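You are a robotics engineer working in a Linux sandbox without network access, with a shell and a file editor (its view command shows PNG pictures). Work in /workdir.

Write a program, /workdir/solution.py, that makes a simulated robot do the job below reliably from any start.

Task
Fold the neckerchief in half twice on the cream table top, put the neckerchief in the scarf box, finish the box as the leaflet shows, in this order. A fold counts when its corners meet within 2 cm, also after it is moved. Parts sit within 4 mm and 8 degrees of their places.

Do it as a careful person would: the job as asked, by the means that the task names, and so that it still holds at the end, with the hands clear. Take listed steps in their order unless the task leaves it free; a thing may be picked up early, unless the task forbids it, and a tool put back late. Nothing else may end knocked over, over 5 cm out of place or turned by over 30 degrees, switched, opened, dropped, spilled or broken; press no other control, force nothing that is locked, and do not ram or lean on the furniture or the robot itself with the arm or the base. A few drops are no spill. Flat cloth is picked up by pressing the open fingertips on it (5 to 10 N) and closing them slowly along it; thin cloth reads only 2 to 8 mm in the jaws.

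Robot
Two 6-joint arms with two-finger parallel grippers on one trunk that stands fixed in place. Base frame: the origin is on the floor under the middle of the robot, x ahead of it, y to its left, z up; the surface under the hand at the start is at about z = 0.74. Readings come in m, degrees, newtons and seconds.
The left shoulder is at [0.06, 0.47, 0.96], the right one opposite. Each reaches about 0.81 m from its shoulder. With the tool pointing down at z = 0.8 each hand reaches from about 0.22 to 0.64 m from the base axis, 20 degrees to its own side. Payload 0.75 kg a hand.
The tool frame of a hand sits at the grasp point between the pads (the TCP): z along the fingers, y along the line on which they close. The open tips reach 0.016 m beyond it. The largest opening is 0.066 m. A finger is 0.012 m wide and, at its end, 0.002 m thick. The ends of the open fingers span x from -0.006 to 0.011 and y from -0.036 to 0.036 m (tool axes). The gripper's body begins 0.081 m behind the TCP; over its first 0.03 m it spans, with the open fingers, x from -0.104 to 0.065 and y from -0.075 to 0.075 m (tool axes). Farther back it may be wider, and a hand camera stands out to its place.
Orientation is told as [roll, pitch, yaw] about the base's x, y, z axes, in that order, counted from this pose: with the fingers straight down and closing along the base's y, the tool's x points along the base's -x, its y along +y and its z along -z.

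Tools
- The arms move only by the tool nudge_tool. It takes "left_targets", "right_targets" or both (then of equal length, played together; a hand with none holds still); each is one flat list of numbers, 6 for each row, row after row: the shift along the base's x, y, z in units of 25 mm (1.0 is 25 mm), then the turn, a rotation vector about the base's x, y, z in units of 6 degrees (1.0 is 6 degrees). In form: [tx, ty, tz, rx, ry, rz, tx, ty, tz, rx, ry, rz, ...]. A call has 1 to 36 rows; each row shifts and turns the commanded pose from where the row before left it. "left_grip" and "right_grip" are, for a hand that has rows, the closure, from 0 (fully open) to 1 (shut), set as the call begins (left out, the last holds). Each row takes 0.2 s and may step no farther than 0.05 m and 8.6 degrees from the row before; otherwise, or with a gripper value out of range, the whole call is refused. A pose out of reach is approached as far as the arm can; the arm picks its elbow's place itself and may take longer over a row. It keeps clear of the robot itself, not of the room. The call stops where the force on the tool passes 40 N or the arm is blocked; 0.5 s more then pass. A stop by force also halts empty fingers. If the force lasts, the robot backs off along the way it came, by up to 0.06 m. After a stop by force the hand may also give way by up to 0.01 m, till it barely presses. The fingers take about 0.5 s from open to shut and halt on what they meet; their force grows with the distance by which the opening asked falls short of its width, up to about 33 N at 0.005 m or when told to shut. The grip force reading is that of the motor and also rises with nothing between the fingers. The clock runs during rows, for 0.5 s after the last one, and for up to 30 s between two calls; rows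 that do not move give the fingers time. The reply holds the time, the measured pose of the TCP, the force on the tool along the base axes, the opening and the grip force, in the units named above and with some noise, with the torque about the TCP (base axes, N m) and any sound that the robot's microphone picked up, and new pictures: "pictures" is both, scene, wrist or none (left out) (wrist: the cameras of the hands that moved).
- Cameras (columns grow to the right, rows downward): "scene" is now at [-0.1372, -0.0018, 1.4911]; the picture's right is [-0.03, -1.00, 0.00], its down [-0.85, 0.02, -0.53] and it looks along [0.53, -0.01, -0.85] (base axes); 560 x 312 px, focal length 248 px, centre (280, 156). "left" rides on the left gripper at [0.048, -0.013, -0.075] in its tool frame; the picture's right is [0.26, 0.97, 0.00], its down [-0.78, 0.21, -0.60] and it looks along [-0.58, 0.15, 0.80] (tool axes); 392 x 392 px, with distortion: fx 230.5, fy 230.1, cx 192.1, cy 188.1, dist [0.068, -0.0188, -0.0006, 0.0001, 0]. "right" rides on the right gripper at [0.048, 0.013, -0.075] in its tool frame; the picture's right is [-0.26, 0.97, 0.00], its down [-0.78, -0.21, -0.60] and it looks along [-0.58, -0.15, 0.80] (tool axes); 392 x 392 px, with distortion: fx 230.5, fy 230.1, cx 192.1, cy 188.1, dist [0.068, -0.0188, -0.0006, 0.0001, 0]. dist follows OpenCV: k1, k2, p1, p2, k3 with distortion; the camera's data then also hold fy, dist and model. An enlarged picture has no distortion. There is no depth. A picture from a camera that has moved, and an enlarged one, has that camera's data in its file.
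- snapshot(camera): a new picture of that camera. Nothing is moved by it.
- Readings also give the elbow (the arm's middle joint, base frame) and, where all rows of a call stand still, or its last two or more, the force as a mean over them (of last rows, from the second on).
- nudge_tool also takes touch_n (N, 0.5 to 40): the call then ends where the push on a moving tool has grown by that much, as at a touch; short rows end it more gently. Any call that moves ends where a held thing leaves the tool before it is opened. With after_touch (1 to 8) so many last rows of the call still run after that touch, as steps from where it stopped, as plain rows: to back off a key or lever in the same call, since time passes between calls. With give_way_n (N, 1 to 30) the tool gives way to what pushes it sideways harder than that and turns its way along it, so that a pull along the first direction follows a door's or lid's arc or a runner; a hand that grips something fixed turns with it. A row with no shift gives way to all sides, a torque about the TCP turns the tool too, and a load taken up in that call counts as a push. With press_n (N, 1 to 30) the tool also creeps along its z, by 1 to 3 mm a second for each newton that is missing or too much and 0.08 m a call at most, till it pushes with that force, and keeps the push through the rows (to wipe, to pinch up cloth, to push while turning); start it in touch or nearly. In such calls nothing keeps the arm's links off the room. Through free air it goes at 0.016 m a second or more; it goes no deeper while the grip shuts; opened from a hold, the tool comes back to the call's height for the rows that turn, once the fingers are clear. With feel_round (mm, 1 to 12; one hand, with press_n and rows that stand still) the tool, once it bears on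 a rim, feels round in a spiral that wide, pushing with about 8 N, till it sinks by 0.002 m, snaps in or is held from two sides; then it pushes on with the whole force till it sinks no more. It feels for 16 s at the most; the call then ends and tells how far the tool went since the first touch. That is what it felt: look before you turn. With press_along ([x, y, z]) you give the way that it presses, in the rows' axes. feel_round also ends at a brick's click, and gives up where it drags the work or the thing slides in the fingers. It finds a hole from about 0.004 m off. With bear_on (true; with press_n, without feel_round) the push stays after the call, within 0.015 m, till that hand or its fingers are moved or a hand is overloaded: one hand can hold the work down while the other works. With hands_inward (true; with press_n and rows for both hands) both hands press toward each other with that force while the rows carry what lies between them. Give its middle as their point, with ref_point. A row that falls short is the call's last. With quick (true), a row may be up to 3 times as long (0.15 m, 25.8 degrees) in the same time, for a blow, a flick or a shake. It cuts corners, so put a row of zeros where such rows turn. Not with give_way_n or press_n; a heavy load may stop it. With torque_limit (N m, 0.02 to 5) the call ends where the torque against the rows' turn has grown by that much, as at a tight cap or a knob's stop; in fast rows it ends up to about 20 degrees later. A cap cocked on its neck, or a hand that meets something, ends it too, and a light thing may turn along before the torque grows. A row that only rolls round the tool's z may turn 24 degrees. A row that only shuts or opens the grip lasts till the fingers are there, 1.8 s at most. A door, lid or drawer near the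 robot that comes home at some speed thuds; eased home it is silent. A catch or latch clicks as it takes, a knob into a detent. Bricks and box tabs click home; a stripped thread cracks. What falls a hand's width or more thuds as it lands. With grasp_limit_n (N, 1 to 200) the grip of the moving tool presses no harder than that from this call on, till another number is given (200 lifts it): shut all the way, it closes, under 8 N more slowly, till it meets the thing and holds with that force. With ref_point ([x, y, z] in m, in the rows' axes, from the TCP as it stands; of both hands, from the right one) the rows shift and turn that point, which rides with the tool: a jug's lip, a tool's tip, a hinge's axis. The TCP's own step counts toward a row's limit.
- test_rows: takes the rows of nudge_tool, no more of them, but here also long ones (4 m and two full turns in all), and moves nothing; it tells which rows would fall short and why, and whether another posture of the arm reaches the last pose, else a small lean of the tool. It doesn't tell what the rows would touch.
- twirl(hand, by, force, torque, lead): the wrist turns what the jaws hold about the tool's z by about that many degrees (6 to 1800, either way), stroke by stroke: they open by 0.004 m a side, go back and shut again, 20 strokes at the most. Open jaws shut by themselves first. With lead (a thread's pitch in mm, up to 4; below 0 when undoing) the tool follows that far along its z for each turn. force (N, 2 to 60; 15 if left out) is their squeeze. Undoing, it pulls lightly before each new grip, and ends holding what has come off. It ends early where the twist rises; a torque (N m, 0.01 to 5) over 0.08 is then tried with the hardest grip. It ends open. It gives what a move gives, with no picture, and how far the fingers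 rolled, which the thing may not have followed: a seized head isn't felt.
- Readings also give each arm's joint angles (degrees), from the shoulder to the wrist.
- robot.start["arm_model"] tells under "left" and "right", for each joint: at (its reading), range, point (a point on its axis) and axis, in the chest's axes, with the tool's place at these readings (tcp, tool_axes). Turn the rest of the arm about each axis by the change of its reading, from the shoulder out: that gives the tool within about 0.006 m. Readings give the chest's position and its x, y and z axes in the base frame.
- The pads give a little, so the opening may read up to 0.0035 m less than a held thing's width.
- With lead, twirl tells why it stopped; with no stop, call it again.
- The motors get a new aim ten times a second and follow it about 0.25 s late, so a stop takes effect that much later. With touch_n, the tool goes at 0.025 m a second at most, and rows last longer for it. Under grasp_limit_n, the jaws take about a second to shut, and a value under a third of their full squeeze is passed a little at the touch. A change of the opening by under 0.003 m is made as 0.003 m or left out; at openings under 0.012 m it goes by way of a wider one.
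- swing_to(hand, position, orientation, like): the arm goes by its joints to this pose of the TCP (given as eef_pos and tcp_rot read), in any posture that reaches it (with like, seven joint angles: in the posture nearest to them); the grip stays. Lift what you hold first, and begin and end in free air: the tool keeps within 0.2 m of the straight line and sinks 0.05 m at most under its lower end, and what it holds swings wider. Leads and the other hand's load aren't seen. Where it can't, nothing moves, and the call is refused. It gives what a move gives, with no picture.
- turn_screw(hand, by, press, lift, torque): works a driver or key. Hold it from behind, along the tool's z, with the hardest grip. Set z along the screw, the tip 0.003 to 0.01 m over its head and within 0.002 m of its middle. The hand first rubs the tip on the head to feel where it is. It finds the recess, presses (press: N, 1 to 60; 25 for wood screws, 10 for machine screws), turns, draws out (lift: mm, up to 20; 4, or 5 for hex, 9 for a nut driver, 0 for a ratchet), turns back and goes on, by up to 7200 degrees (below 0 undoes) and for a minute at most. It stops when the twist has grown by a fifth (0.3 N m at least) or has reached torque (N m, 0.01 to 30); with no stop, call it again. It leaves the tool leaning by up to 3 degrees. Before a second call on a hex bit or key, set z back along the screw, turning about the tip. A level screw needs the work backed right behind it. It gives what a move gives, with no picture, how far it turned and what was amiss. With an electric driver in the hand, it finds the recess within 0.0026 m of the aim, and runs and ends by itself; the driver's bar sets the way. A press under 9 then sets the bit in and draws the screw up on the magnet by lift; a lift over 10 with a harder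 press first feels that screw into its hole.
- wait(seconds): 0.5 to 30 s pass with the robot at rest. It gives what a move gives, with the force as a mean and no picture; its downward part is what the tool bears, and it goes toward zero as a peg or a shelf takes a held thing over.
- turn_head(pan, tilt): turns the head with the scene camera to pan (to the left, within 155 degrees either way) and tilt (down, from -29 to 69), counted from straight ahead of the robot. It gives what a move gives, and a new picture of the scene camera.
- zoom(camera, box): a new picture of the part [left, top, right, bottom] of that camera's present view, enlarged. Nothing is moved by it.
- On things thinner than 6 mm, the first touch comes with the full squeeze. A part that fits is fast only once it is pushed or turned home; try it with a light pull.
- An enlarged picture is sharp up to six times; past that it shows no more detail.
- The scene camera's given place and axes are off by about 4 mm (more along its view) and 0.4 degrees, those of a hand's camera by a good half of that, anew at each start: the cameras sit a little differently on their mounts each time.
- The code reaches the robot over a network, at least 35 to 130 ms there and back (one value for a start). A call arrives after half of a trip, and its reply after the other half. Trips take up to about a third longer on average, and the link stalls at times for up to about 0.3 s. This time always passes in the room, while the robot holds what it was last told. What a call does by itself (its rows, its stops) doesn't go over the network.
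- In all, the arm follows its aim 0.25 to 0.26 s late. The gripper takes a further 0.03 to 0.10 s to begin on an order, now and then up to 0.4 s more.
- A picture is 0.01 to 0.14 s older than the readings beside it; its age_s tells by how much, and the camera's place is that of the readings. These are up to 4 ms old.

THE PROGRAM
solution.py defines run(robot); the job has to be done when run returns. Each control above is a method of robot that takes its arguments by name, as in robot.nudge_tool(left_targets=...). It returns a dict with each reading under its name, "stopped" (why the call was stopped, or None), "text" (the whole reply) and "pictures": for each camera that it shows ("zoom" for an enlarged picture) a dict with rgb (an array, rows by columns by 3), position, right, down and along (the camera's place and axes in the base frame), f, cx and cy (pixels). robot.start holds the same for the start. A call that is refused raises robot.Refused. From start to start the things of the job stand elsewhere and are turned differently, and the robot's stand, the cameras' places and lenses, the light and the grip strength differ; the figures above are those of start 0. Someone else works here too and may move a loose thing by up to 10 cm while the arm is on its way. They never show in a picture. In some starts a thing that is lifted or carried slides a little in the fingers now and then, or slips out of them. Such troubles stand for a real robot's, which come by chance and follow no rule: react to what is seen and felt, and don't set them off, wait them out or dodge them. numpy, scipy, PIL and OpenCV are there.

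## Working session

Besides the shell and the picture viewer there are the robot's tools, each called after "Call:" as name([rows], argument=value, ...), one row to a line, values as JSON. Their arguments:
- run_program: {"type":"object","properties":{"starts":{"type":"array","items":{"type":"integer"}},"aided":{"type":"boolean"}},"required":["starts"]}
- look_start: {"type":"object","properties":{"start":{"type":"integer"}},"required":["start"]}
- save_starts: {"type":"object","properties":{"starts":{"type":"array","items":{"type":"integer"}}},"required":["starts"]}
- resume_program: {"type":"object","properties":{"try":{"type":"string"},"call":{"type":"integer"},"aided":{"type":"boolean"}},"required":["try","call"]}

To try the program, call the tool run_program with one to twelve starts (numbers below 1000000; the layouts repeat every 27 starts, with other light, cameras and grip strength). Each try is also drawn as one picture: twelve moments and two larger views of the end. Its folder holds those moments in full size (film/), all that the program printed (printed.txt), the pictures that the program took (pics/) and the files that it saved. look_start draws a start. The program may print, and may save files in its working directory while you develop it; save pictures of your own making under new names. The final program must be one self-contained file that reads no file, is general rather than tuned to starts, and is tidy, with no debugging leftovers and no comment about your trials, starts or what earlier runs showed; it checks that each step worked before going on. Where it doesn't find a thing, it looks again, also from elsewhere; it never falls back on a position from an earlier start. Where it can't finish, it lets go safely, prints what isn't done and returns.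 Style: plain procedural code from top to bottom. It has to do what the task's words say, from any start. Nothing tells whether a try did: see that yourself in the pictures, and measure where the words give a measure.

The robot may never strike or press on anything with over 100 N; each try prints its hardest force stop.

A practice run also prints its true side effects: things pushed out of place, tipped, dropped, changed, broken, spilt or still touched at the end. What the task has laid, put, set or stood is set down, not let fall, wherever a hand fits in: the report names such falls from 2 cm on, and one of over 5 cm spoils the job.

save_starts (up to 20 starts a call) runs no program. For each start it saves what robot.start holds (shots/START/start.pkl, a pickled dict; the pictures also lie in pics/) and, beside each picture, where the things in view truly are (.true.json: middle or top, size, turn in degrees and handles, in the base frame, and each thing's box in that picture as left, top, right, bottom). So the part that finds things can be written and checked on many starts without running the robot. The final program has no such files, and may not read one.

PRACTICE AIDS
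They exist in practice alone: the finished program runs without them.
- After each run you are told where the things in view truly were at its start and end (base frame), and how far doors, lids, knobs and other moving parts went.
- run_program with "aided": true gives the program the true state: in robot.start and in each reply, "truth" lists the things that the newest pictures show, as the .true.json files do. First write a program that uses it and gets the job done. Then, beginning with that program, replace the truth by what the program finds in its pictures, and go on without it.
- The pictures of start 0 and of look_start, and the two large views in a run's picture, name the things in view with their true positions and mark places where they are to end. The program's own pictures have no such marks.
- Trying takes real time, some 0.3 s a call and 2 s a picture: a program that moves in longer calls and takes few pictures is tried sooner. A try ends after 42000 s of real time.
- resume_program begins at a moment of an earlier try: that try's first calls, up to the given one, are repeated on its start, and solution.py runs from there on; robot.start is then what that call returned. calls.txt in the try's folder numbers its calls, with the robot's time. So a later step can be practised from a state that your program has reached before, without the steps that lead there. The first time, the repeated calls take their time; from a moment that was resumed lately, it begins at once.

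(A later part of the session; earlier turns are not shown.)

```bash
cd /workdir; cat dev/p1_core.py dev/p2_calib.py
```

```text
"""Folds the neckerchief twice, packs it and five small gifts into the scarf box, and puts the lid on.

All lengths are in metres in the base frame and all angles in degrees, joint angles (radians) apart.
"""
import cv2
import numpy as np
from scipy.ndimage import map_coordinates
from scipy.optimize import least_squares
from scipy.spatial import ConvexHull
from scipy.spatial.transform import Rotation

HANDS = ("left", "right")
SIDE = {"left": 1, "right": -1}
OTHER = {"left": "right", "right": "left"}
JOINTS = [0, 1, 3, 4, 5, 6]                 # the third of the seven readings is no joint
UP = np.array([0.0, 0.0, 1.0])
FINGERS_DOWN = np.diag([-1.0, 1.0, -1.0])
TIP = 0.016                                 # fingertips beyond the TCP
JAWS = 0.066                                # widest opening

W = {}                                      # the robot, its last reply and all that has been measured


class Trouble(Exception):
    """A step that cannot be finished."""


# ---------------------------------------------------------------- geometry

def unit(v):
    v = np.asarray(v, float)
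    return v / max(np.linalg.norm(v), 1e-12)


def dist(a, b):
    return float(np.linalg.norm(np.asarray(a, float) - np.asarray(b, float)))


def wrap(angle, period=360.0):
    return (angle + period / 2) % period - period / 2


def heading(angle):
    return np.array([np.cos(np.radians(angle)), np.sin(np.radians(angle))])


def bearing(v):
    return float(np.degrees(np.arctan2(v[1], v[0])))


def turn(rotvec):
    return cv2.Rodrigues(np.asarray(rotvec, float))[0]


def turn_of(matrix):
    return Rotation.from_matrix(matrix).as_rotvec()


def frame(position, rotation=None):
    T = np.eye(4)
    T[:3, 3] = position
    if rotation is not None:
        T[:3, :3] = rotation
    return T


def apply(T, points):
    return np.asarray(points, float) @ T[:3, :3].T + T[:3, 3]


def shifted(T, by):
    return frame(T[:3, 3] + by, T[:3, :3])


def above(xy, height):
    """The point that lies `height` over the table at xy."""
    return np.array([xy[0], xy[1], W["table"] + height])


def flat_frame(place, height=0.0):
    """The frame of a thing that lies level at place = (x, y, yaw)."""
    return frame(above(place, height), turn(UP * np.radians(place[2])))


def tool_pose(point, yaw, lean=0.0, toward=None, depth=TIP):
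    """The TCP pose that has the point `depth` along the fingers at `point`.

    The jaws close across the direction `yaw`; the fingers lean by `lean` toward the direction `toward`.
    """
    axis = np.append(heading((yaw if toward is None else toward) - 90), 0)
    R = turn(axis * np.radians(lean)) @ turn(UP * np.radians(yaw)) @ FINGERS_DOWN
    return frame(np.asarray(point, float) - depth * R[:, 2], R)


def between(A, B, t):
    R = turn(t * turn_of(B[:3, :3] @ A[:3, :3].T)) @ A[:3, :3]
    return frame(A[:3, 3] * (1 - t) + B[:3, 3] * t, R)


def gap(A, B):
    """The distance and the angle between two poses."""
    return dist(A[:3, 3], B[:3, 3]), float(np.degrees(np.linalg.norm(turn_of(B[:3, :3] @ A[:3, :3].T))))


# ---------------------------------------------------------------- the arms

def load_arms(start):
    chest = np.array(start["chest position"])
    for hand in HANDS:
        model = start["arm_model"][hand]
        W[hand] = {
            "at": np.radians(model["at"])[JOINTS],
            "range": np.radians(model["range"])[JOINTS],
            "axes": np.array([unit(model["axis"][j]) for j in JOINTS]),
            "points": np.array(model["point"])[JOINTS] + chest,
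            "tool": frame(model["tcp"] + chest, Rotation.from_matrix(np.array(model["tool_axes"]).T).as_matrix()),
            "offsets": np.zeros(6),         # true joint angles minus their readings
            "base": np.eye(4),              # true place of the whole arm, from its given one
            "mount": np.eye(4),             # true place of the hand's camera, from its given one
        }


def chain(hand, q):
    """The tool pose at the joint angles q, with each joint's axis and a point on it."""
    arm, T, axes, points = W[hand], np.eye(4), [], []
    for axis, point, angle in zip(arm["axes"], arm["points"], q - arm["at"]):
        axes.append(T[:3, :3] @ axis)
        points.append(apply(T, point))
        R = turn(axis * angle)
        T = T @ frame(point - R @ point, R)
    return T @ arm["tool"], np.array(axes), np.array(points)


def shoulder(hand):
    return W[hand]["points"][1]


def outward(hand, point):
    """The direction from the hand's shoulder to a point."""
    return bearing(np.asarray(point)[:2] - shoulder(hand)[:2])


def solve_arm(hand, goal, seed=None, margin=3.0):
    """True joint angles, elbow up, that give the pose; None if the arm cannot take it."""
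    goal = np.linalg.inv(W[hand]["base"]) @ goal
    if seed is None:
        waist = np.radians(outward(hand, goal[:3, 3] - 0.2 * goal[:3, 2])) * W[hand]["axes"][0][2]
        q = np.array([waist, 0.3, 1.4, 0.0, 1.2, 0.0])
        T, axes, _ = chain(hand, q)
        x = turn(np.cross(goal[:3, 2], T[:3, 2])) @ goal[:3, 0]
        q[5] = np.arctan2(np.cross(T[:3, 0], x) @ axes[5], T[:3, 0] @ x)
    else:
        q = np.array(seed)
    for _ in range(40):
        T, axes, points = chain(hand, q)
        error = np.r_[goal[:3, 3] - T[:3, 3], 0.2 * turn_of(goal[:3, :3] @ T[:3, :3].T)]
        if np.linalg.norm(error) < 2e-5:
            break
        J = np.vstack([np.cross(axes, T[:3, 3] - points).T, 0.2 * axes.T])
        step = np.linalg.solve(J.T @ J + 1e-5 * np.eye(6), J.T @ error)
        q += step * min(1.0, 0.3 / np.abs(step).max())
    else:
        return None
    if seed is None:
        q[5] = wrap(q[5], 2 * np.pi)
    low, high = W[hand]["range"].T
    room = np.radians(margin)
    if (q < low + room).any() or (q > high - room).any():
        return None
    if q[2] < np.radians(20) + room or q[2] > np.radians(155) or q[4] < np.radians(12) or abs(q[3]) > np.radians(100):
        return None                         # stretched, folded up, or close to a wrist flip
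    return q


def reaches(hand, *poses, margin=3.0):
    """Whether the arm can pass through these poses, one after the other."""
    q = None
    for T in poses:
        q = solve_arm(hand, T, q, margin)
        if q is None:
            return False
    return True


def read_joints(hand, reply=None):
    return np.radians((reply or W["reply"])[hand + "_joint angles"])[JOINTS]


def read_pose(hand, reply=None):
    reply = reply or W["reply"]
    R = Rotation.from_euler("xyz", reply[hand + "_tcp_rot"], degrees=True).as_matrix()
    return frame(reply[hand + "_eef_pos"], R @ FINGERS_DOWN)


def correction(hand, q, errors):
    """What takes a pose as read at the joint readings q to the true one."""
    return errors["base"] @ chain(hand, q + errors["offsets"])[0] @ np.linalg.inv(chain(hand, q)[0])


def pose(hand):
    """The true pose of the TCP."""
    return correction(hand, read_joints(hand), W[hand]) @ read_pose(hand)


def tips(hand):
    return apply(pose(hand), [0, 0, TIP])


def opening(hand):
    return W["reply"][hand + "_grip_width"]


# ---------------------------------------------------------------- moving

def nudge(rows, grips=None, **options):
    """One call of nudge_tool. rows: for each hand (n, 6) steps in metres and radians; grips: openings."""
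    scale = np.array([1 / 0.025] * 3 + [np.degrees(1) / 6] * 3)
    for hand, steps in rows.items():
        options[hand + "_targets"] = (np.asarray(steps, float) * scale).ravel().tolist()
    for hand, width in (grips or {}).items():
        options[hand + "_grip"] = float(np.clip(1 - width / JAWS, 0, 1))
    W["reply"] = W["robot"].nudge_tool(**options)
    return W["reply"]


def still(hands, count=1, grips=None, **options):
    return nudge({hand: np.zeros((count, 6)) for hand in hands}, grips, **options)


def play(postures, rest=0, grips=None, **options):
    """Takes the arms through true joint angles, one set a row, and then rests for some rows."""
    rows = {}
    for hand, path in postures.items():
        poses = [chain(hand, q - W[hand]["offsets"])[0] for q in path]
        poses.insert(0, chain(hand, read_joints(hand))[0])
        poses[0][:3, 3] = read_pose(hand)[:3, 3]
        rows[hand] = [np.r_[B[:3, 3] - A[:3, 3], turn_of(B[:3, :3] @ A[:3, :3].T)] for A, B in zip(poses, poses[1:])]
        rows[hand] += [np.zeros(6)] * rest
    count = len(next(iter(rows.values())))
    calls = -(-count // 36)
    for k, part in enumerate(np.array_split(np.arange(count), calls)):
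        chosen = {key: value for key, value in options.items() if key != "pictures" or k == calls - 1}
        reply = nudge({hand: [steps[i] for i in part] for hand, steps in rows.items()}, grips, **chosen)
        if reply["stopped"]:
            break
    return reply


def posture(hand):
    return read_joints(hand) + W[hand]["offsets"]


def glide(paths, step=0.03, **options):
    """Moves each hand along straight lines through its list of poses; the hands keep time."""
    now = {hand: pose(hand) for hand in paths}
    postures = {hand: [posture(hand)] for hand in paths}
    for goals in zip(*paths.values()):
        gaps = [gap(now[hand], goal) for hand, goal in zip(paths, goals)]
        count = int(np.ceil(max(max(d / step, a / 7.0, 0.01) for d, a in gaps)))
        for hand, goal in zip(paths, goals):
            for i in range(1, count + 1):
                q = solve_arm(hand, between(now[hand], goal, i / count), postures[hand][-1], margin=-3.0)
                if q is None:
                    raise Trouble(f"the {hand} arm cannot follow its path")
                postures[hand].append(q)
            now[hand] = goal
    return play({hand: path[1:] for hand, path in postures.items()}, **options)


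def swing(goals, step=0.04, **options):
    """Moves the hands by their joints to these poses, never lower on the way than at the lower end."""
    ends = {}
    for hand, goal in goals.items():
        ends[hand] = solve_arm(hand, goal, margin=0.0)
        if ends[hand] is None:
            raise Trouble(f"the {hand} arm cannot reach {np.round(goal[:3, 3], 2)}")
    t = np.linspace(0, 1, 25)[:, None]
    count = 1
    for hand, end in ends.items():
        poses = [chain(hand, q)[0] for q in posture(hand) * (1 - t) + end * t]
        pace = max(max(d / step, a / 7.5) for d, a in map(gap, poses, poses[1:]))
        count = max(count, int(np.ceil(pace * 24)))
    postures = {}
    for hand, end in ends.items():
        t = np.linspace(0, 1, count + 1)[1:, None]
        floor = min(pose(hand)[2, 3], goals[hand][2, 3])
        postures[hand] = []
        for q in posture(hand) * (1 - t) + end * t:
            T = W[hand]["base"] @ chain(hand, q)[0]
            raised = solve_arm(hand, shifted(T, UP * (floor - T[2, 3])), q, -3.0) if T[2, 3] < floor else None
            postures[hand].append(q if raised is None else raised)
    return play(postures, **options)


def settle(goals, within=0.002, tries=3, **options):
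    """Corrects what sag and friction have left between the hands and their goals."""
    for _ in range(tries):
        off = [hand for hand in goals if gap(pose(hand), goals[hand])[0] > within]
        if not off:
            break
        glide({hand: [goals[hand]] for hand in off}, step=0.01, rest=1, **options)


def rest_pose(hand):
    return tool_pose(shoulder(hand) + [0.24, 0.2 * SIDE[hand], 0.06], 0)


def park(*hands, **options):
    """Takes the hands up and out to the sides, where they hide nothing from the head camera."""
    hands = [hand for hand in hands if gap(pose(hand), rest_pose(hand))[0] > 0.03]
    low = {hand: [shifted(pose(hand), UP * (W["table"] + 0.13 - tips(hand)[2]))]
           for hand in hands if tips(hand)[2] < W["table"] + 0.11}
    low = {hand: path for hand, path in low.items() if reaches(hand, pose(hand), *path, margin=-3.0)}
    if low:
        glide(low)
    if hands:
        swing({hand: rest_pose(hand) for hand in hands}, **options)


# ---------------------------------------------------------------- the cameras

def given_frame(picture):
    axes = np.stack([picture["right"], picture["down"], picture["along"]], 1)
    return frame(picture["position"], Rotation.from_matrix(axes).as_matrix())


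def view_of(picture, camera):
    """A picture together with the true place of its camera."""
    view = {"rgb": picture["rgb"], "camera": camera, "given": given_frame(picture), "dist": picture.get("dist"),
            "f": np.array([picture["f"], picture.get("fy", picture["f"])]),
            "centre": np.array([picture["cx"], picture["cy"]])}
    if camera != "scene":
        view["q"] = read_joints(camera)
        view["tool"] = pose(camera)
        view["opening"] = opening(camera)
    view["T"] = camera_frame(view, W[camera])
    return view


def camera_frame(view, errors):
    T = view["given"] @ errors["mount"]
    return T if view["camera"] == "scene" else correction(view["camera"], view["q"], errors) @ T


def distort(view, xy):
    if view["dist"] is None:
        return xy
    k1, k2, p1, p2, k3 = view["dist"]
    x, y = xy[..., 0], xy[..., 1]
    r = np.minimum(x * x + y * y, 2.5)
    gain = 1 + k1 * r + k2 * r ** 2 + k3 * r ** 3
    return np.stack([x * gain + 2 * p1 * x * y + p2 * (r + 2 * x * x),
                     y * gain + p1 * (r + 2 * y * y) + 2 * p2 * x * y], -1)


def project(view, points, T=None):
    """Pixel coordinates of points; the middle of the first pixel is (0.5, 0.5)."""
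    T = view["T"] if T is None else T
    local = (np.asarray(points, float) - T[:3, 3]) @ T[:3, :3]
    return distort(view, local[..., :2] / np.maximum(local[..., 2:], 1e-3)) * view["f"] + view["centre"]


def rays(view, pixels):
    seen = (np.asarray(pixels, float) - view["centre"]) / view["f"]
    xy = seen.copy()
    for _ in range(6):
        xy += seen - distort(view, xy)
    return np.concatenate([xy, np.ones_like(xy[..., :1])], -1) @ view["T"][:3, :3].T


def on_level(view, pixels, height):
    """Where the rays through these pixels pass at `height` over the table."""
    way, eye = rays(view, pixels), view["T"][:3, 3]
    return eye + way * ((W["table"] + height - eye[2]) / np.minimum(way[..., 2:], -1e-3))


def sample(image, pixels):
    return map_coordinates(image, [pixels[..., 1] - 0.5, pixels[..., 0] - 0.5], order=1, mode="nearest")


def in_picture(view, pixels, border=1):
    rows, columns = view["rgb"].shape[:2]
    return ((pixels > border) & (pixels < np.array([columns, rows]) - border)).all(-1)


def look():
    W["overview"] = view_of(W["robot"].snapshot(camera="scene")["pictures"]["scene"], "scene")
    return W["overview"]


def look_at(points, border=0.02):
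    """An enlarged picture from the head camera that shows these points and a border round them."""
    wide = W["overview"]
    points = np.atleast_2d(points)
    pixels = project(wide, np.vstack([points + d for d in np.vstack([np.eye(3), -np.eye(3)]) * border]))
    size = np.array(wide["rgb"].shape[1::-1])
    half = size / 2 * np.clip((np.ptp(pixels, axis=0) / size).max(), 1 / 6, 0.9)
    middle = np.clip((pixels.min(0) + pixels.max(0)) / 2, half, size - half)
    box = np.round(np.r_[middle - half, middle + half]).astype(int).tolist()
    return view_of(W["robot"].zoom(camera="scene", box=box)["pictures"]["zoom"], "scene")


def hand_view(hand):
    """The picture that came with the last reply, or a new one."""
    pictures = W["reply"]["pictures"]
    return view_of((pictures if hand in pictures else W["robot"].snapshot(camera=hand)["pictures"])[hand], hand)


def plan_of(view, low, high, height, cell):
    """The picture redrawn from above at `height` over the table: rows go with x, columns with y."""
    x, y = np.meshgrid(np.arange(low[0], high[0], cell), np.arange(low[1], high[1], cell), indexing="ij")
    pixels = project(view, np.stack([x, y, np.full_like(x, W["table"] + height)], -1))
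    where = (pixels - 0.5).astype(np.float32)
    return cv2.remap(view["rgb"], where[..., 0], where[..., 1], cv2.INTER_LINEAR), in_picture(view, pixels)


def learn_tint(view):
    """Notes the colour of the cream table top in this camera: colours are told relative to it."""
    rgb, seen = plan_of(view, (0.25, -0.6), (0.7, 0.6), 0.0, 0.005)
    colours = rgb[seen].astype(float)
    light = colours[:, 1] > 0.7 * np.percentile(colours[:, 1], 90)
    W[view["camera"]]["tint"] = np.median(colours[light], 0)


def colour(view, rgb=None, blur=0.8):
    """Redness, blueness and lightness (logarithms; the table top has zero of each)."""
    rgb = cv2.GaussianBlur((view["rgb"] if rgb is None else rgb).astype(np.float32), (0, 0), blur)
    tint = W[view["camera"]]["tint"]
    r, g, b = np.moveaxis(np.log(rgb / tint + 0.04), -1, 0) - np.log(1.04)
    return r - g, b - g, np.maximum(np.maximum(r, g), b)


def navy(view, rgb=None):
    red, blue, light = colour(view, rgb)
    return (blue - red > 0.4) & (red < 0.05) & (blue > 0.25) & (light < -0.1)


# ---------------------------------------------------------------- box and lid, and calibration on them

def block(length, width, low, high):
    return np.array([[x * length / 2, y * width / 2, z] for z in (low, high)
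                     for x, y in ((1, 1), (-1, 1), (-1, -1), (1, -1))])


BOX_HIGH, LID_HIGH = 0.040, 0.022
SHAPES = {"box": block(0.308, 0.248, 0.0, BOX_HIGH), "lid": block(0.318, 0.258, 0.0, LID_HIGH)}


def find_carton(name, view):
    """The rough place (x, y, yaw of the long side) of the box or the lid, or None."""
    half, cell, low = SHAPES[name][0, :2], 0.005, np.array([0.0, -1.0])
    rgb, seen = plan_of(view, low, (0.95, 1.0), SHAPES[name][-1, 2], cell)
    dark = navy(view, rgb) if name == "lid" else np.clip(-colour(view, rgb, 0.5)[2] - 0.2, 0, 1)
    dark = np.where(seen, dark, 0.3).astype(np.float32)
    grid = np.stack(np.mgrid[-48:49, -48:49], -1) * cell
    best = (0.45, None)
    for yaw in range(-90, 90, 3):
        out = (abs(grid @ np.array([heading(yaw), heading(yaw + 90)]).T) - half).max(-1)
        around = (out > 0.012) & (out < 0.025) if name == "lid" else (out > 0.02) & (out < 0.03)
        parts = ([(out < -0.003, 1.0), (around, -1.0)] if name == "lid" else
                 [((out > -0.008) & (out < 0.002), 1.0), (out < -0.03, -1.0), (around, -0.3)])
        pattern = sum(weight * part / part.sum() for part, weight in parts).astype(np.float32)
        score = cv2.filter2D(dark, -1, pattern)
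        at = np.unravel_index(score.argmax(), score.shape)
        if score[at] > best[0]:
            best = score[at], np.r_[low + np.array(at) * cell, yaw]
    return best[1]


def outline_edges(view, corners, reach, T=None):
    """Points where the picture steps from navy to light, sought within `reach` pixels of a block's outline.

    Each row: the edge's two corners, the share of the way between them, the pixel and the outward normal.
    """
    T = view["T"] if T is None else T
    if "edges" not in view:
        red, blue, _ = colour(view)
        view["edges"] = blue - red, view["rgb"] @ np.array([0.6, 0.4, 0.0]) / W[view["camera"]]["tint"][1]
    blueness, lightness = view["edges"]
    local = (corners - T[:3, 3]) @ T[:3, :3]
    hull = ConvexHull(local[:, :2] / np.maximum(local[:, 2:], 1e-3), qhull_options="QJ").vertices
    share, along = np.linspace(0.04, 0.96, 24)[:, None], np.arange(-reach - 3, reach + 3.01, 0.5)
    found = []
    for a, b in zip(hull, np.roll(hull, -1)):
        if dist(corners[a], corners[b]) < 0.1:
            continue
        points = corners[a] * (1 - share) + corners[b] * share
        pixels = project(view, points, T)
        tangent = project(view, points + 1e-3 * (corners[b] - corners[a]), T) - pixels
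        normal = tangent[:, ::-1] * [1, -1] / np.maximum(np.linalg.norm(tangent, axis=1, keepdims=True), 1e-9)
        lines = pixels[:, None] + normal[:, None] * along[:, None]
        blue, light, inside = sample(blueness, lines), sample(lightness, lines), in_picture(view, lines)
        fits = (light[:, :-12] < 0.6 * light[:, 12:]) & (abs(blue[:, 12:]) < 0.25) & (light[:, 12:] > 0.4)
        if view["camera"] != "scene":       # the black fingers are no carton
            fits &= blue[:, :-12] > 0.3
        rise = (light[:, 7:-5] - light[:, 5:-7]) * (fits & inside[:, :-12] & inside[:, 12:])
        for i in np.flatnonzero(rise.max(1) > 0.06):
            j = rise[i].argmax() + 6
            profile = light[i, j - 5:j + 6]
            profile = np.clip((profile - profile[0]) / max(profile[-1] - profile[0], 0.05), -0.3, 1.3)
            edge = along[j + 5] - (profile[1:] + profile[:-1]).sum() / 4
            found.append([a, b, share[i, 0], *(pixels[i] + normal[i] * edge), *normal[i]])
    return np.array(found).reshape(-1, 7)


def edge_misses(view, corners, edges, T=None):
    points = corners[edges[:, 0].astype(int)] * (1 - edges[:, 2:3]) + corners[edges[:, 1].astype(int)] * edges[:, 2:3]
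    return ((project(view, points, T) - edges[:, 3:5]) * edges[:, 5:]).sum(1)


def carton_corners(name, place, table=None):
    return apply(flat_frame(place, 0.0 if table is None else table - W["table"]), SHAPES[name])


def locate_carton(name):
    """The exact place of the box or the lid on the table, from the head camera; None if it isn't seen."""
    place = find_carton(name, look())
    if place is None:
        return None, None
    view = look_at(carton_corners(name, place), 0.04)
    for reach in (25, 12, 5, 3):
        edges = outline_edges(view, carton_corners(name, place), reach)
        if len(edges) < 30:
            return None, None
        place = least_squares(lambda p: edge_misses(view, carton_corners(name, p), edges), place,
                              loss="soft_l1", f_scale=reach / 8, x_scale=[1e-3, 1e-3, 0.3]).x
    return place, view


def nudged(T, x):
    return T @ frame(x[3:], turn(x[:3]))


def match_outline(view, corners):
    """Edge points of a block in a hand's picture whose camera place is only roughly known."""
    x, spread = np.zeros(6), np.array([0.05] * 3 + [0.01] * 3)
    for reach in (35, 25, 15, 8, 4, 3):
        edges = outline_edges(view, corners, reach, nudged(view["T"], x))
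        if len(edges) < 20:
            return None
        x = least_squares(lambda x: np.r_[edge_misses(view, corners, edges, nudged(view["T"], x)),
                                          x / spread * reach / 8], x, loss="soft_l1", f_scale=reach / 10).x
    return edges if np.median(abs(edge_misses(view, corners, edges, nudged(view["T"], x)))) < 0.4 else None


def aimed_pose(hand, target, yaw, lean, distance):
    """A pose whose camera, from that distance, has the target in the part of its picture that the fingers leave free."""
    R = tool_pose(np.zeros(3), yaw, lean)[:3, :3]
    sight = R @ unit([-0.35, 0.09 * SIDE[hand], 0.98])
    return frame(target - distance * sight - R @ [0.048, -0.013 * SIDE[hand], -0.075], R)


def survey_poses(hand, target):
    """Eight unlike postures from which the hand's camera sees the target."""
    poses = []
    for yaw, lean in ((-100, 15), (-70, -15), (-35, 15), (0, -10), (20, 20), (45, -20), (75, 25), (100, -10)):
        for distance, less in ((0.36, 0), (0.32, 0), (0.36, 10), (0.32, 10), (0.36, -10), (0.3, 20), (0.3, -20)):
            T = aimed_pose(hand, target, yaw * SIDE[hand], lean - less, distance)
            x, y, z = T[:3, 3]
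            if 0.16 < x < 0.55 and y * SIDE[hand] > 0.1 and z > W["table"] + 0.16 and reaches(hand, T):
                poses.append(T)
                break
    return poses


def adjust(views):
    """Fits the joint offsets, the cameras' mounts, the table's height and both cartons' places to the views."""
    arm = [0.015, 0.01, 0.015, 0.04, 0.04, 0.06] + [0.004] * 3 + [0.002] * 3 + [0.002, 0.002, 1e-6] + [0.005] * 3
    spread = np.r_[arm * 2, [0.007] * 3 + [0.005] * 3, [0.02, 0.02, 3.0] * 2, 0.005]
    start = np.r_[np.zeros(42), W["box"], W["lid"], W["table"]]

    def unpack(z):
        x = start + z * spread
        errors = {"scene": {"mount": nudged(np.eye(4), x[36:42])}}
        for hand, part in zip(HANDS, (x[:18], x[18:36])):
            errors[hand] = {"offsets": part[:6], "mount": nudged(np.eye(4), part[6:12]),
                            "base": nudged(frame(shoulder(hand)), part[12:]) @ frame(-shoulder(hand))}
        return errors, {"box": x[42:45], "lid": x[45:48]}, x[48]

    def misses(z):
        errors, places, table = unpack(z)
        corners = {name: carton_corners(name, place, table) for name, place in places.items()}
        return np.concatenate([edge_misses(view, corners[name], edges, camera_frame(view, errors[view["camera"]]))
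                               for view, name, edges in views] + [0.6 * z])

    z = np.zeros(len(start))
    for reach in (4, 3, None):
        z = least_squares(misses, z, loss="soft_l1", f_scale=0.5, max_nfev=15).x
        errors, places, table = unpack(z)
        if reach:
            views = [(view, name, outline_edges(view, carton_corners(name, places[name], table), reach,
                                                camera_frame(view, errors[view["camera"]])))
                     for view, name in {(id(view), name): (view, name) for view, _, _ in views for name in places}.values()]
    for camera, found in errors.items():
        W[camera].update(found)
    W.update(places, table=table)
    return float(np.median(abs(misses(z)))), sum(len(edges) for _, _, edges in views)


def calibrate():
    """Looks at the box and the lid with all three cameras, and from that finds how the readings are off."""
    target = {"left": "lid", "right": "box"}
    for attempt in range(4):
        park(*HANDS)
        head = W["robot"].turn_head(pan=(0, 0, 6, -6)[attempt], tilt=(44, 48, 50, 50)[attempt])
        learn_tint(view_of(head["pictures"]["scene"], "scene"))
        views = []
        for name in SHAPES:
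            place, view = locate_carton(name)
            if place is not None:
                W[name] = place
                views.append((view, name, outline_edges(view, carton_corners(name, place), 6)))
        if len(views) < 2:
            continue
        tours = {hand: survey_poses(hand, above(W[target[hand]], 0.02)) for hand in HANDS}
        seen = {hand: 0 for hand in HANDS}
        for k in range(max(map(len, tours.values()))):
            goals = {hand: tour[k] for hand, tour in tours.items() if k < len(tour)}
            swing(goals, rest=3, pictures="wrist", grips={hand: JAWS for hand in goals})
            for hand in goals:
                view, name = hand_view(hand), target[hand]
                if k == 0:
                    learn_tint(view)
                edges = match_outline(view, carton_corners(name, W[name]))
                if edges is not None:
                    views.append((view, name, edges))
                    seen[hand] += 1
        park(*HANDS)
        again = {name: locate_carton(name)[0] for name in SHAPES}
        if any(place is None or dist(place[:2], W[name][:2]) > 0.002 for name, place in again.items()):
            continue
        if min(seen.values()) < 5:
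            continue
        miss, count = adjust(views)
        note("calibrated", seen, miss, count)
        if miss < 0.4 and count > 500:
            W["middle"] = W["box"][1] + 0.385
            look()
            return
    raise Trouble("the box and the lid were not seen clearly")
```

```bash
cd /workdir; cat dev/p3_see.py dev/p4_gifts.py
```

```text
# ---------------------------------------------------------------- finding the gifts

# In the leaflet's order: the body's size, its redness and blueness, the hues (directions in the plane of these
# two) that it shows in light and shade, and its pocket's place across the box.
GIFTS = {
    "scent bottle": ((0.0385, 0.0205, 0.024), (0.36, 0.19), (-5, 48), 0.0905),
    "cedar block": ((0.0265, 0.0265, 0.031), (0.44, -0.27), (-52, -15), 0.0428),
    "ring case": ((0.0295, 0.0295, 0.030), (-0.50, -0.14), (160, 245), -0.0010),
    "guest soap": ((0.036, 0.026, 0.028), (0.15, 0.50), (45, 95), -0.0490),
    "lip balm": ((0.023, 0.023, 0.029), (0.17, -1.10), (-92, -66), -0.0945),
}
ROUNDING = 0.002                            # radius of the gifts' edges
COMPASS = np.array([heading(angle) for angle in range(0, 360, 10)])


def gift_mask(view, name):
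    """The pixels that have the gift's colour."""
    if "colour" not in view:
        view["colour"] = colour(view, blur=0.6)
    red, blue, _ = view["colour"]
    _, own, (first, last), _ = GIFTS[name]
    share = np.hypot(red, blue) / np.linalg.norm(own)
    mask = ((np.degrees(np.arctan2(blue, red)) - first) % 360 < last - first) & (share > 0.4) & (share < 1.8)
    if name == "scent bottle":              # red cloth next to white looks pink
        mask &= cv2.dilate((red > 0.72).astype(np.uint8), np.ones((5, 5))) == 0
    return cv2.morphologyEx(mask.astype(np.uint8), cv2.MORPH_OPEN, cv2.getStructuringElement(cv2.MORPH_CROSS, (3, 3)))


def pixel_size(view, point):
    return dist(view["T"][:3, 3], point) / view["f"][0]


def gift_patches(view, name):
    """Patches of the gift's colour and of about its size, likeliest first: (score, xy, pixels)."""
    size, own = GIFTS[name][:2]
    mask = gift_mask(view, name)
    band = (0.014 if name == "guest soap" else 0.005) / pixel_size(view, on_level(view, view["centre"], 0.02))
    count, labels = cv2.connectedComponents(cv2.dilate(mask, np.ones((int(np.clip(band, 3, 45)),) * 2)))
    patches = []
    for label in range(1, count):
        rows, columns = np.nonzero((labels == label) & (mask > 0))
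        if len(rows) < 12:
            continue
        pixels = np.c_[columns, rows] + 0.5
        xy = on_level(view, pixels.mean(0), size[2] / 2)[:2]
        whole = project(view, apply(flat_frame([*xy, 20]), block(*size[:2], 0, size[2])))
        areas = [cv2.contourArea(cv2.convexHull(p.astype(np.float32))) for p in (pixels, whole)]
        off = dist([np.median(part[rows, columns]) for part in view["colour"][:2]], own)
        if 0.2 < areas[0] / areas[1] < 1.5 and len(rows) > 0.4 * areas[0] and off < 0.25:
            patches.append((abs(np.log(areas[0] / areas[1] / 0.85)) + 5 * off, xy, pixels))
    return sorted(patches, key=lambda patch: patch[0])


def spread_of(view, points, rounding=0.0):
    """How far the picture of these points reaches in each direction, in pixels."""
    return (project(view, points) @ COMPASS.T).max(0) + rounding / pixel_size(view, points.mean(0))


def gift_misses(view, size, T, pixels):
    """By how much a gift's outline in the picture passes that of its model at the frame T."""
    core = block(size[0] - 2 * ROUNDING, size[1] - 2 * ROUNDING, ROUNDING, size[2] - ROUNDING)
    seen = (pixels @ COMPASS.T).max(0) + 0.5
    return (seen - spread_of(view, apply(T, core), ROUNDING)) * pixel_size(view, T[:3, 3])


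def lenient(misses):
    """Misses in millimetres, weighted so that a hidden part of an outline counts for little."""
    mm = misses * 1000
    return np.where(mm > 0, np.sqrt(2 * (np.hypot(1, mm) - 1)), -0.7 * np.sqrt(np.log1p((mm / 0.7) ** 2)))


def fit_gift(view, size, xy, pixels, height=0.0):
    """The place (x, y, yaw of the long side) that explains a patch best, and how badly it does."""
    fits = [least_squares(lambda p: lenient(gift_misses(view, size, flat_frame(p, height), pixels)), [*xy, yaw],
                          x_scale=[1e-3, 1e-3, 3.0], max_nfev=20)
            for yaw in range(0, 90 if size[0] == size[1] else 180, 30)]
    best = min(fits, key=lambda fit: fit.cost)
    return best.x, float(np.sqrt(np.mean(best.fun ** 2)))


def table_middle():
    """The y of the middle of the free part of the table, between the box and the lid."""
    return W["middle"]


def survey():
    """With the hands out of the way: notes where the box, the lid, the cloth and the gifts are."""
    park(*HANDS)
    look()
    for name in ("lid", "box"):
        place = find_carton(name, W["overview"])
        if place is not None and dist(place[:2], W[name][:2]) > 0.012 and (name == "lid" or dist(W["lid"][:2], W["box"][:2]) > 0.25):
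            W[name] = place
    y = table_middle()
    found, cloth = {}, []
    for side in (1, -1):
        view = look_at([above((x, y + side * across), 0.0) for x in (0.22, 0.8) for across in (-0.03, 0.68)])
        for name in GIFTS:
            for score, xy, _ in gift_patches(view, name):
                if 0.17 < xy[0] < 0.85 and abs(xy[1] - y) < 0.72:
                    on_lid = dist(xy, W["lid"][:2]) < 0.2 and clearance([above(xy, 0.0)], carton_blocks("lid")) < 0.01
                    found.setdefault(name, []).append((score + 2 * on_lid + 8 * max(xy[0] - 0.78, 0), tuple(xy)))
        rgb, seen = plan_of(view, (0.2, y - 0.7), (0.8, y + 0.7), 0.01, 0.005)
        cloth.append(seen & cloth_red(view, rgb))
    W["gifts"] = {name: np.array(min(places)[1]) for name, places in found.items() if min(places)[0] < 2.9}
    cover = cv2.resize((cloth[0] | cloth[1]).astype(np.float32), None, fx=0.25, fy=0.25, interpolation=cv2.INTER_AREA)
    W["cloth"] = np.argwhere(cover > 0.2) * 0.02 + [0.208, y - 0.692]


def cloth_red(view, rgb=None):
    red, blue, _ = colour(view, rgb, 0.6)
    return (red > 0.58) & (blue > -0.08)


def gift_in(view, name, near, within, height=0.0):
    """The place of the gift as this picture shows it within some distance of `near`, or None."""
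    fits = [fit_gift(view, GIFTS[name][0], xy, pixels, height) for _, xy, pixels in gift_patches(view, name)[:3]
            if dist(xy, near[:2]) < within + height]
    place, miss = min(fits, key=lambda fit: fit[1], default=(None, 9))
    note("gift_in", name, view["camera"], place, "%.2f" % miss)
    return place if miss < 1.3 else None


# ---------------------------------------------------------------- room for the hands

PLATE = [-0.325, 0.0, 0.0, 0.5, 1.0, 0.11]  # blocks: x, y, yaw, half length, half width, height


def carton_blocks(name):
    length, width, _ = SHAPES[name][0]
    if name == "box":
        return np.array([[*W["box"], length, width, BOX_HIGH]])
    return np.array([[*W["lid"], length, width, LID_HIGH], [*W["lid"], 0.04, 0.07, 0.052]])


def blocks_but(*skipped):
    """All that stands in the way, but for the named things."""
    blocks = [[PLATE]] + [carton_blocks(name) for name in SHAPES if name not in skipped]
    blocks += [[[*xy, 0, 0.017, 0.017, 0.035]] for name, xy in W["gifts"].items() if name not in skipped]
    blocks += [[[*xy, 0, 0.01, 0.01, W["cloth high"]]] for xy in W["cloth"] if "cloth" not in skipped]
    return np.vstack(blocks)


def clearance(points, blocks):
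    """The least distance from the points to the blocks; below zero inside one."""
    d = np.asarray(points)[:, None] - np.c_[blocks[:, :2], W["table"] + blocks[:, 5]]
    c, s = heading(blocks[:, 2])
    out = np.stack([abs(d[..., 0] * c + d[..., 1] * s) - blocks[:, 3],
                    abs(d[..., 1] * c - d[..., 0] * s) - blocks[:, 4], d[..., 2]], -1)
    return float((np.linalg.norm(np.maximum(out, 0), axis=-1) + np.minimum(out.max(-1), 0)).min())


def gripper_points(T, width):
    fingers = [[x, side * (width / 2 + 0.002 + 0.3 * back), TIP - back] for back in (0, 0.012, 0.025, 0.045, 0.07)
               for side in (-1, 1) for x in (-0.006 - 0.1 * back, 0.008 + 0.1 * back)]
    body = [[x, y, -0.081] for x, y in ((0.02, -0.075), (0.02, 0.075), (-0.02, -0.075), (-0.02, 0.075),
                                        (0.06, -0.02), (0.06, 0.02), (0.03, 0.0))]
    return apply(T, fingers + body + [[-0.104, -0.03, -0.105], [-0.104, 0.03, -0.105]])


def touch_down(hand, force=3.0, **options):
    return still([hand], 4, press_n=force, press_along=[0, 0, -1], **options)


def lift(hands, by, **options):
    return glide({hand: [shifted(pose(hand), UP * by)] for hand in hands}, step=0.015, **options)


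def back_off(hand, by):
    """Draws the fingers back along their own line."""
    glide({hand: [shifted(pose(hand), -by * pose(hand)[:3, 2])]}, step=0.015)


def over_all(hand, goal, **options):
    """Takes the empty hand to a pose by a way that passes over everything on the table."""
    for T in (pose(hand), goal):
        short = W["table"] + 0.11 - apply(T, [0, 0, TIP])[2]
        high = shifted(T, UP * short)
        if short > 0.01 and reaches(hand, high):
            swing({hand: high}, step=0.035)
    swing({hand: goal}, step=0.03, **options)


# ---------------------------------------------------------------- the gifts

GIFT_SQUEEZE = 15
POCKET_ROW, POCKET_TOP, POCKET_FLOOR = 0.123, 0.016, 0.004


def grip_pose(place, grip, height=0.0):
    """The tool's pose on a gift that stands at place; grip: the yaw from the gift's own, and the lean."""
    return tool_pose(above(place, 0.017 + height), place[2] + grip[0], grip[1], depth=TIP - 0.003)


def grip_width(name, grip):
    return GIFTS[name][0][0 if round(grip[0] / 90) % 2 else 1]


def pose_cost(hand, T, width, blocks, room):
    """How awkward a pose over the table is; None if the hand cannot take it and come to it along its fingers."""
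    q = solve_arm(hand, T)
    if q is None or not reaches(hand, shifted(T, -0.06 * T[:3, 2])) or not reaches(hand, shifted(T, UP * 0.04)):
        return None
    return 0.4 * abs(q[5]) + 300 * max(room - clearance(gripper_points(T, width), blocks), 0)


def plan_grip(hand, name, place, turns, leans, height=0.0):
    """The best grip among these turns and leans, with its cost; the grip is None if there is none."""
    blocks, best = blocks_but(name, *["box", "cloth"] * (height > 0)), (None, np.inf)
    for yaw in turns:
        for lean in leans:
            grip = yaw, lean if abs(wrap(place[2] + yaw - outward(hand, place))) < 90 else -lean
            cost = pose_cost(hand, grip_pose(place, grip, height), grip_width(name, grip) + 0.02, blocks, 0.006)
            if cost is not None:
                cost += abs(grip[1]) / 20 + abs(wrap(yaw, 90)) / 10
                best = min(best, (grip, cost), key=lambda choice: choice[1])
                break
    return best


def any_grip(hand, name, place, height=0.0):
    return plan_grip(hand, name, place, range(0, 360, 15), range(0, 61, 6), height)


def holds(hand, width):
    return width - 0.005 < opening(hand) < width + 0.003


def take_gift(hand, name, place, grip, height=0.0):
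    """Looks at the gift from close by and grips it. Gives the gift's frame in the tool's, or None."""
    width = grip_width(name, grip)
    T = grip_pose(place, grip, height)
    over_all(hand, shifted(T, -0.06 * T[:3, 2]), grips={hand: JAWS}, rest=2, pictures="wrist")
    seen = gift_in(hand_view(hand), name, place, 0.012, height)
    period = 90 if GIFTS[name][0][0] == GIFTS[name][0][1] else 180
    if seen is None or abs(wrap(seen[2] - place[2], period)) > 20:
        return None
    place = np.r_[seen[:2], place[2] + wrap(seen[2] - place[2], period)]
    T = grip_pose(place, grip, height)
    near = shifted(T, -0.03 * T[:3, 2])
    glide({hand: [near]}, step=0.015, rest=1, grips={hand: width + 0.02 + 0.0004 * abs(wrap(grip[0], 90))})
    settle({hand: near})
    glide({hand: [T]}, step=0.01, rest=1)
    settle({hand: T}, 0.0015)
    note("at grip", (pose(hand) - T)[:3, 3] * 1000)
    still([hand], 5, {hand: 0}, grasp_limit_n=GIFT_SQUEEZE)
    note("gripped", opening(hand), W["reply"][hand + "_gripper_force"], (pose(hand) - T)[:3, 3] * 1000)
    if not holds(hand, width):
        still([hand], 3, {hand: min(opening(hand) + 0.02, JAWS)})
        back_off(hand, 0.06)
        return None
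    place[2] += wrap(grip[0], 90)           # the jaws have turned it square to themselves, and centred it
    held = np.linalg.inv(pose(hand)) @ flat_frame(place, height)
    held[1, 3] = 0.0
    return held


def low_path(hand, held, corners, goal, blocks, gap_below=0.014):
    """Poses that carry a held thing upright to just over its goal (x, y, yaw), no higher than need be."""
    now = pose(hand) @ held
    start = np.r_[now[:2, 3], bearing(now[:, 0])]
    roll = [wrap(bearing(-(flat_frame(place) @ np.linalg.inv(held))[:, 1][[1, 0]] * [-1, 1]) - outward(hand, place))
            for place in (start, goal)]
    spin = roll[1] - roll[0] + outward(hand, goal) - outward(hand, start)
    count = int(max(dist(start[:2], goal[:2]) / 0.02, abs(spin) / 7)) + 2
    places = np.linspace(start, [goal[0], goal[1], start[2] + spin], count)
    heights = []
    for place in places:
        points = np.vstack([apply(flat_frame(place), corners),
                            gripper_points(flat_frame(place) @ np.linalg.inv(held), opening(hand))])
        height = gap_below
        while height < 0.12 and clearance(points + UP * height, blocks) < gap_below:
            height += 0.005
        heights.append(height)
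    heights = [max(height - 0.012 * max(abs(i - k) - 1, 0) for k, height in enumerate(heights)) for i in range(count)]
    return [flat_frame(place, height) @ np.linalg.inv(held) for place, height in zip(places, heights)]


def carry_gift(hand, name, held, goal):
    """Carries the gift to just over its goal; False if it has left the fingers."""
    size, width = GIFTS[name][0], opening(hand)
    path = low_path(hand, held, block(*size[:2], 0, 0.01), goal, blocks_but(name))
    for poses in (path[:1], path[1:]):
        glide({hand: poses}, step=0.021, rest=1)
        settle({hand: poses[-1]}, 0.005, 1)
        if opening(hand) < width - 0.005:
            return False
    return True


def set_down(hand, held, place, height=0.0):
    """Lowers what the hand holds till it stands, and lets go."""
    goal = flat_frame(place, height + 0.003) @ np.linalg.inv(held)
    glide({hand: [goal]}, step=0.008, rest=1)
    touch_down(hand)
    note("set down", ((pose(hand) @ held) - flat_frame(place, height))[:3, 3] * 1000)
    still([hand], 3, {hand: min(opening(hand) + 0.016, JAWS)})
    back_off(hand, 0.06)


def free_spot(hand, name, grip, price):
    """The place for the gift, on bare table and clear of all else, that has the lowest price(xy)."""
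    blocks, y = blocks_but(name), table_middle()
    spots = [(price(xy), xy) for xy in np.mgrid[0.26:0.63:0.02, y - 0.64:y + 0.65:0.02].reshape(2, -1).T
             if 0.24 < dist(xy, shoulder(hand)[:2]) < 0.68]
    spots = [(cost + 60 * max(0.06 - room, 0), xy) for cost, xy in spots if cost < np.inf
             for room in [clearance([above(xy, 0.0)], blocks)] if room > 0.035]
    best = (None, np.inf)
    for cost, xy in sorted(spots, key=lambda spot: spot[0])[:25]:
        for yaw in range(0, 360, 45):
            awkward = pose_cost(hand, grip_pose([*xy, yaw], grip), grip_width(name, grip) + 0.016, blocks, 0.015)
            if awkward is not None:
                best = min(best, (np.r_[xy, yaw], cost + awkward), key=lambda choice: choice[1])
    return best[0]


def move_gift(hand, name, place, price, height=0.0):
    """Moves a gift to a free spot of the table."""
    grip = any_grip(hand, name, place, height)[0]
    goal = None if grip is None else free_spot(hand, name, (round(grip[0] / 90) * 90, grip[1]), price)
    note("move", hand, name, place, grip, goal)
    if goal is None:
        raise Trouble(f"the {name} cannot be reached")
    held = take_gift(hand, name, place, grip, height)
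    if held is not None and carry_gift(hand, name, held, goal):
        set_down(hand, held, goal)


def locate_gift(name):
    """The place of a gift that the last survey has found, and the height of what it stands on."""
    xy = W["gifts"].get(name)
    if xy is not None:
        view = look_at([above(xy, 0.015)], 0.04)
        place = gift_in(view, name, xy, 0.02)
        if place is not None:
            return place, 0.0
    return None, 0.0


def in_cloth_zone(xy, margin=0.0):
    return xy[0] < 0.69 + margin and abs(xy[1] - table_middle()) < 0.29 + margin


def clear_the_table():
    """Moves the gifts that stand where the cloth is to be spread to one side."""
    for attempt in range(14):
        survey()
        inside = [name for name, xy in W["gifts"].items() if in_cloth_zone(xy)]
        if not inside:
            return
        name = sorted(inside, key=lambda name: W["gifts"][name][0])[attempt // 7 % len(inside)]
        place, height = locate_gift(name)
        if place is None:
            continue
        hand = min(HANDS, key=lambda hand: any_grip(hand, name, place, height)[1] + 1.5 * (hand == "left"))
        move_gift(hand, name, place, lambda xy: np.inf if in_cloth_zone(xy, 0.03) else
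                  3 * dist(xy, place[:2]) + 20 * max(dist(xy, shoulder(hand)[:2]) - 0.53, 0), height)
    raise Trouble("the table could not be cleared for the cloth")


def pocket_place(name):
    return np.r_[apply(flat_frame(W["box"]), [POCKET_ROW, GIFTS[name][3], 0])[:2], W["box"][2] + 90]


def seat_gift(name, place, grip):
    """Takes the gift with upright fingers and feels it into its pocket."""
    hand = "right"
    box = locate_carton("box")[0]
    if box is None:
        return False
    W["box"] = box
    held = take_gift(hand, name, place, grip)
    if held is None:
        return False
    goal = pocket_place(name)
    goal[2] = W["box"][2] + (90 if name == "scent bottle" else 0) - grip[0]
    if not carry_gift(hand, name, held, goal):
        return False
    over = flat_frame(goal, POCKET_TOP + 0.006) @ np.linalg.inv(held)
    glide({hand: [over]}, step=0.01, rest=1)
    settle({hand: over}, 0.0008, 4)
    still([hand], pictures="wrist"); dump("over", (hand_view(hand), held, goal, name))
    def off(tag):
        T = np.linalg.inv(flat_frame(goal)) @ pose(hand) @ held
        note(tag, T[:3, 3] * 1000, np.degrees(turn_of(T[:3, :3])), W["reply"][hand + "_ft_force"], opening(hand))
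    off("over")
    still([hand], 5, press_n=2); off("touch")
    if (pose(hand) @ held)[2, 3] > W["table"] + POCKET_FLOOR + 0.005:
        still([hand], 5, press_n=8, feel_round=5); off("felt"); note(W["reply"]["text"][:300].replace("\n", "|"))
    still([hand], 4, press_n=6); off("pressed")
    seated = (pose(hand) @ held)[2, 3] < W["table"] + POCKET_FLOOR + 0.005
    still([hand], 3, {hand: opening(hand) + 0.008})
    back_off(hand, 0.06)
    return seated


def pack_gift(name):
    size = GIFTS[name][0]
    for attempt in range(6):
        survey()
        place, height = locate_gift(name)
        if place is None:
            continue
        turns = (0, 90, 180, 270) if size[0] == size[1] else (0, 180) if name == "scent bottle" else (90, 270)
        grip, cost = plan_grip("right", name, place, turns, [0])
        note("pack", name, place, grip, cost)
        if cost < 2.0 and height == 0:
            seated = seat_gift(name, place, grip)
            note("SEATED", name, seated)
            return
        elif any_grip("right", name, place, height)[1] < 3.0:
            move_gift("right", name, place, lambda xy: 5 * dist(xy, (0.42, W["box"][1] + 0.22)), height)
        else:
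            move_gift("left", name, place, lambda xy: 15 * dist(xy, (0.33, -0.02)), height)
    raise Trouble(f"the {name} is not in its pocket")
```

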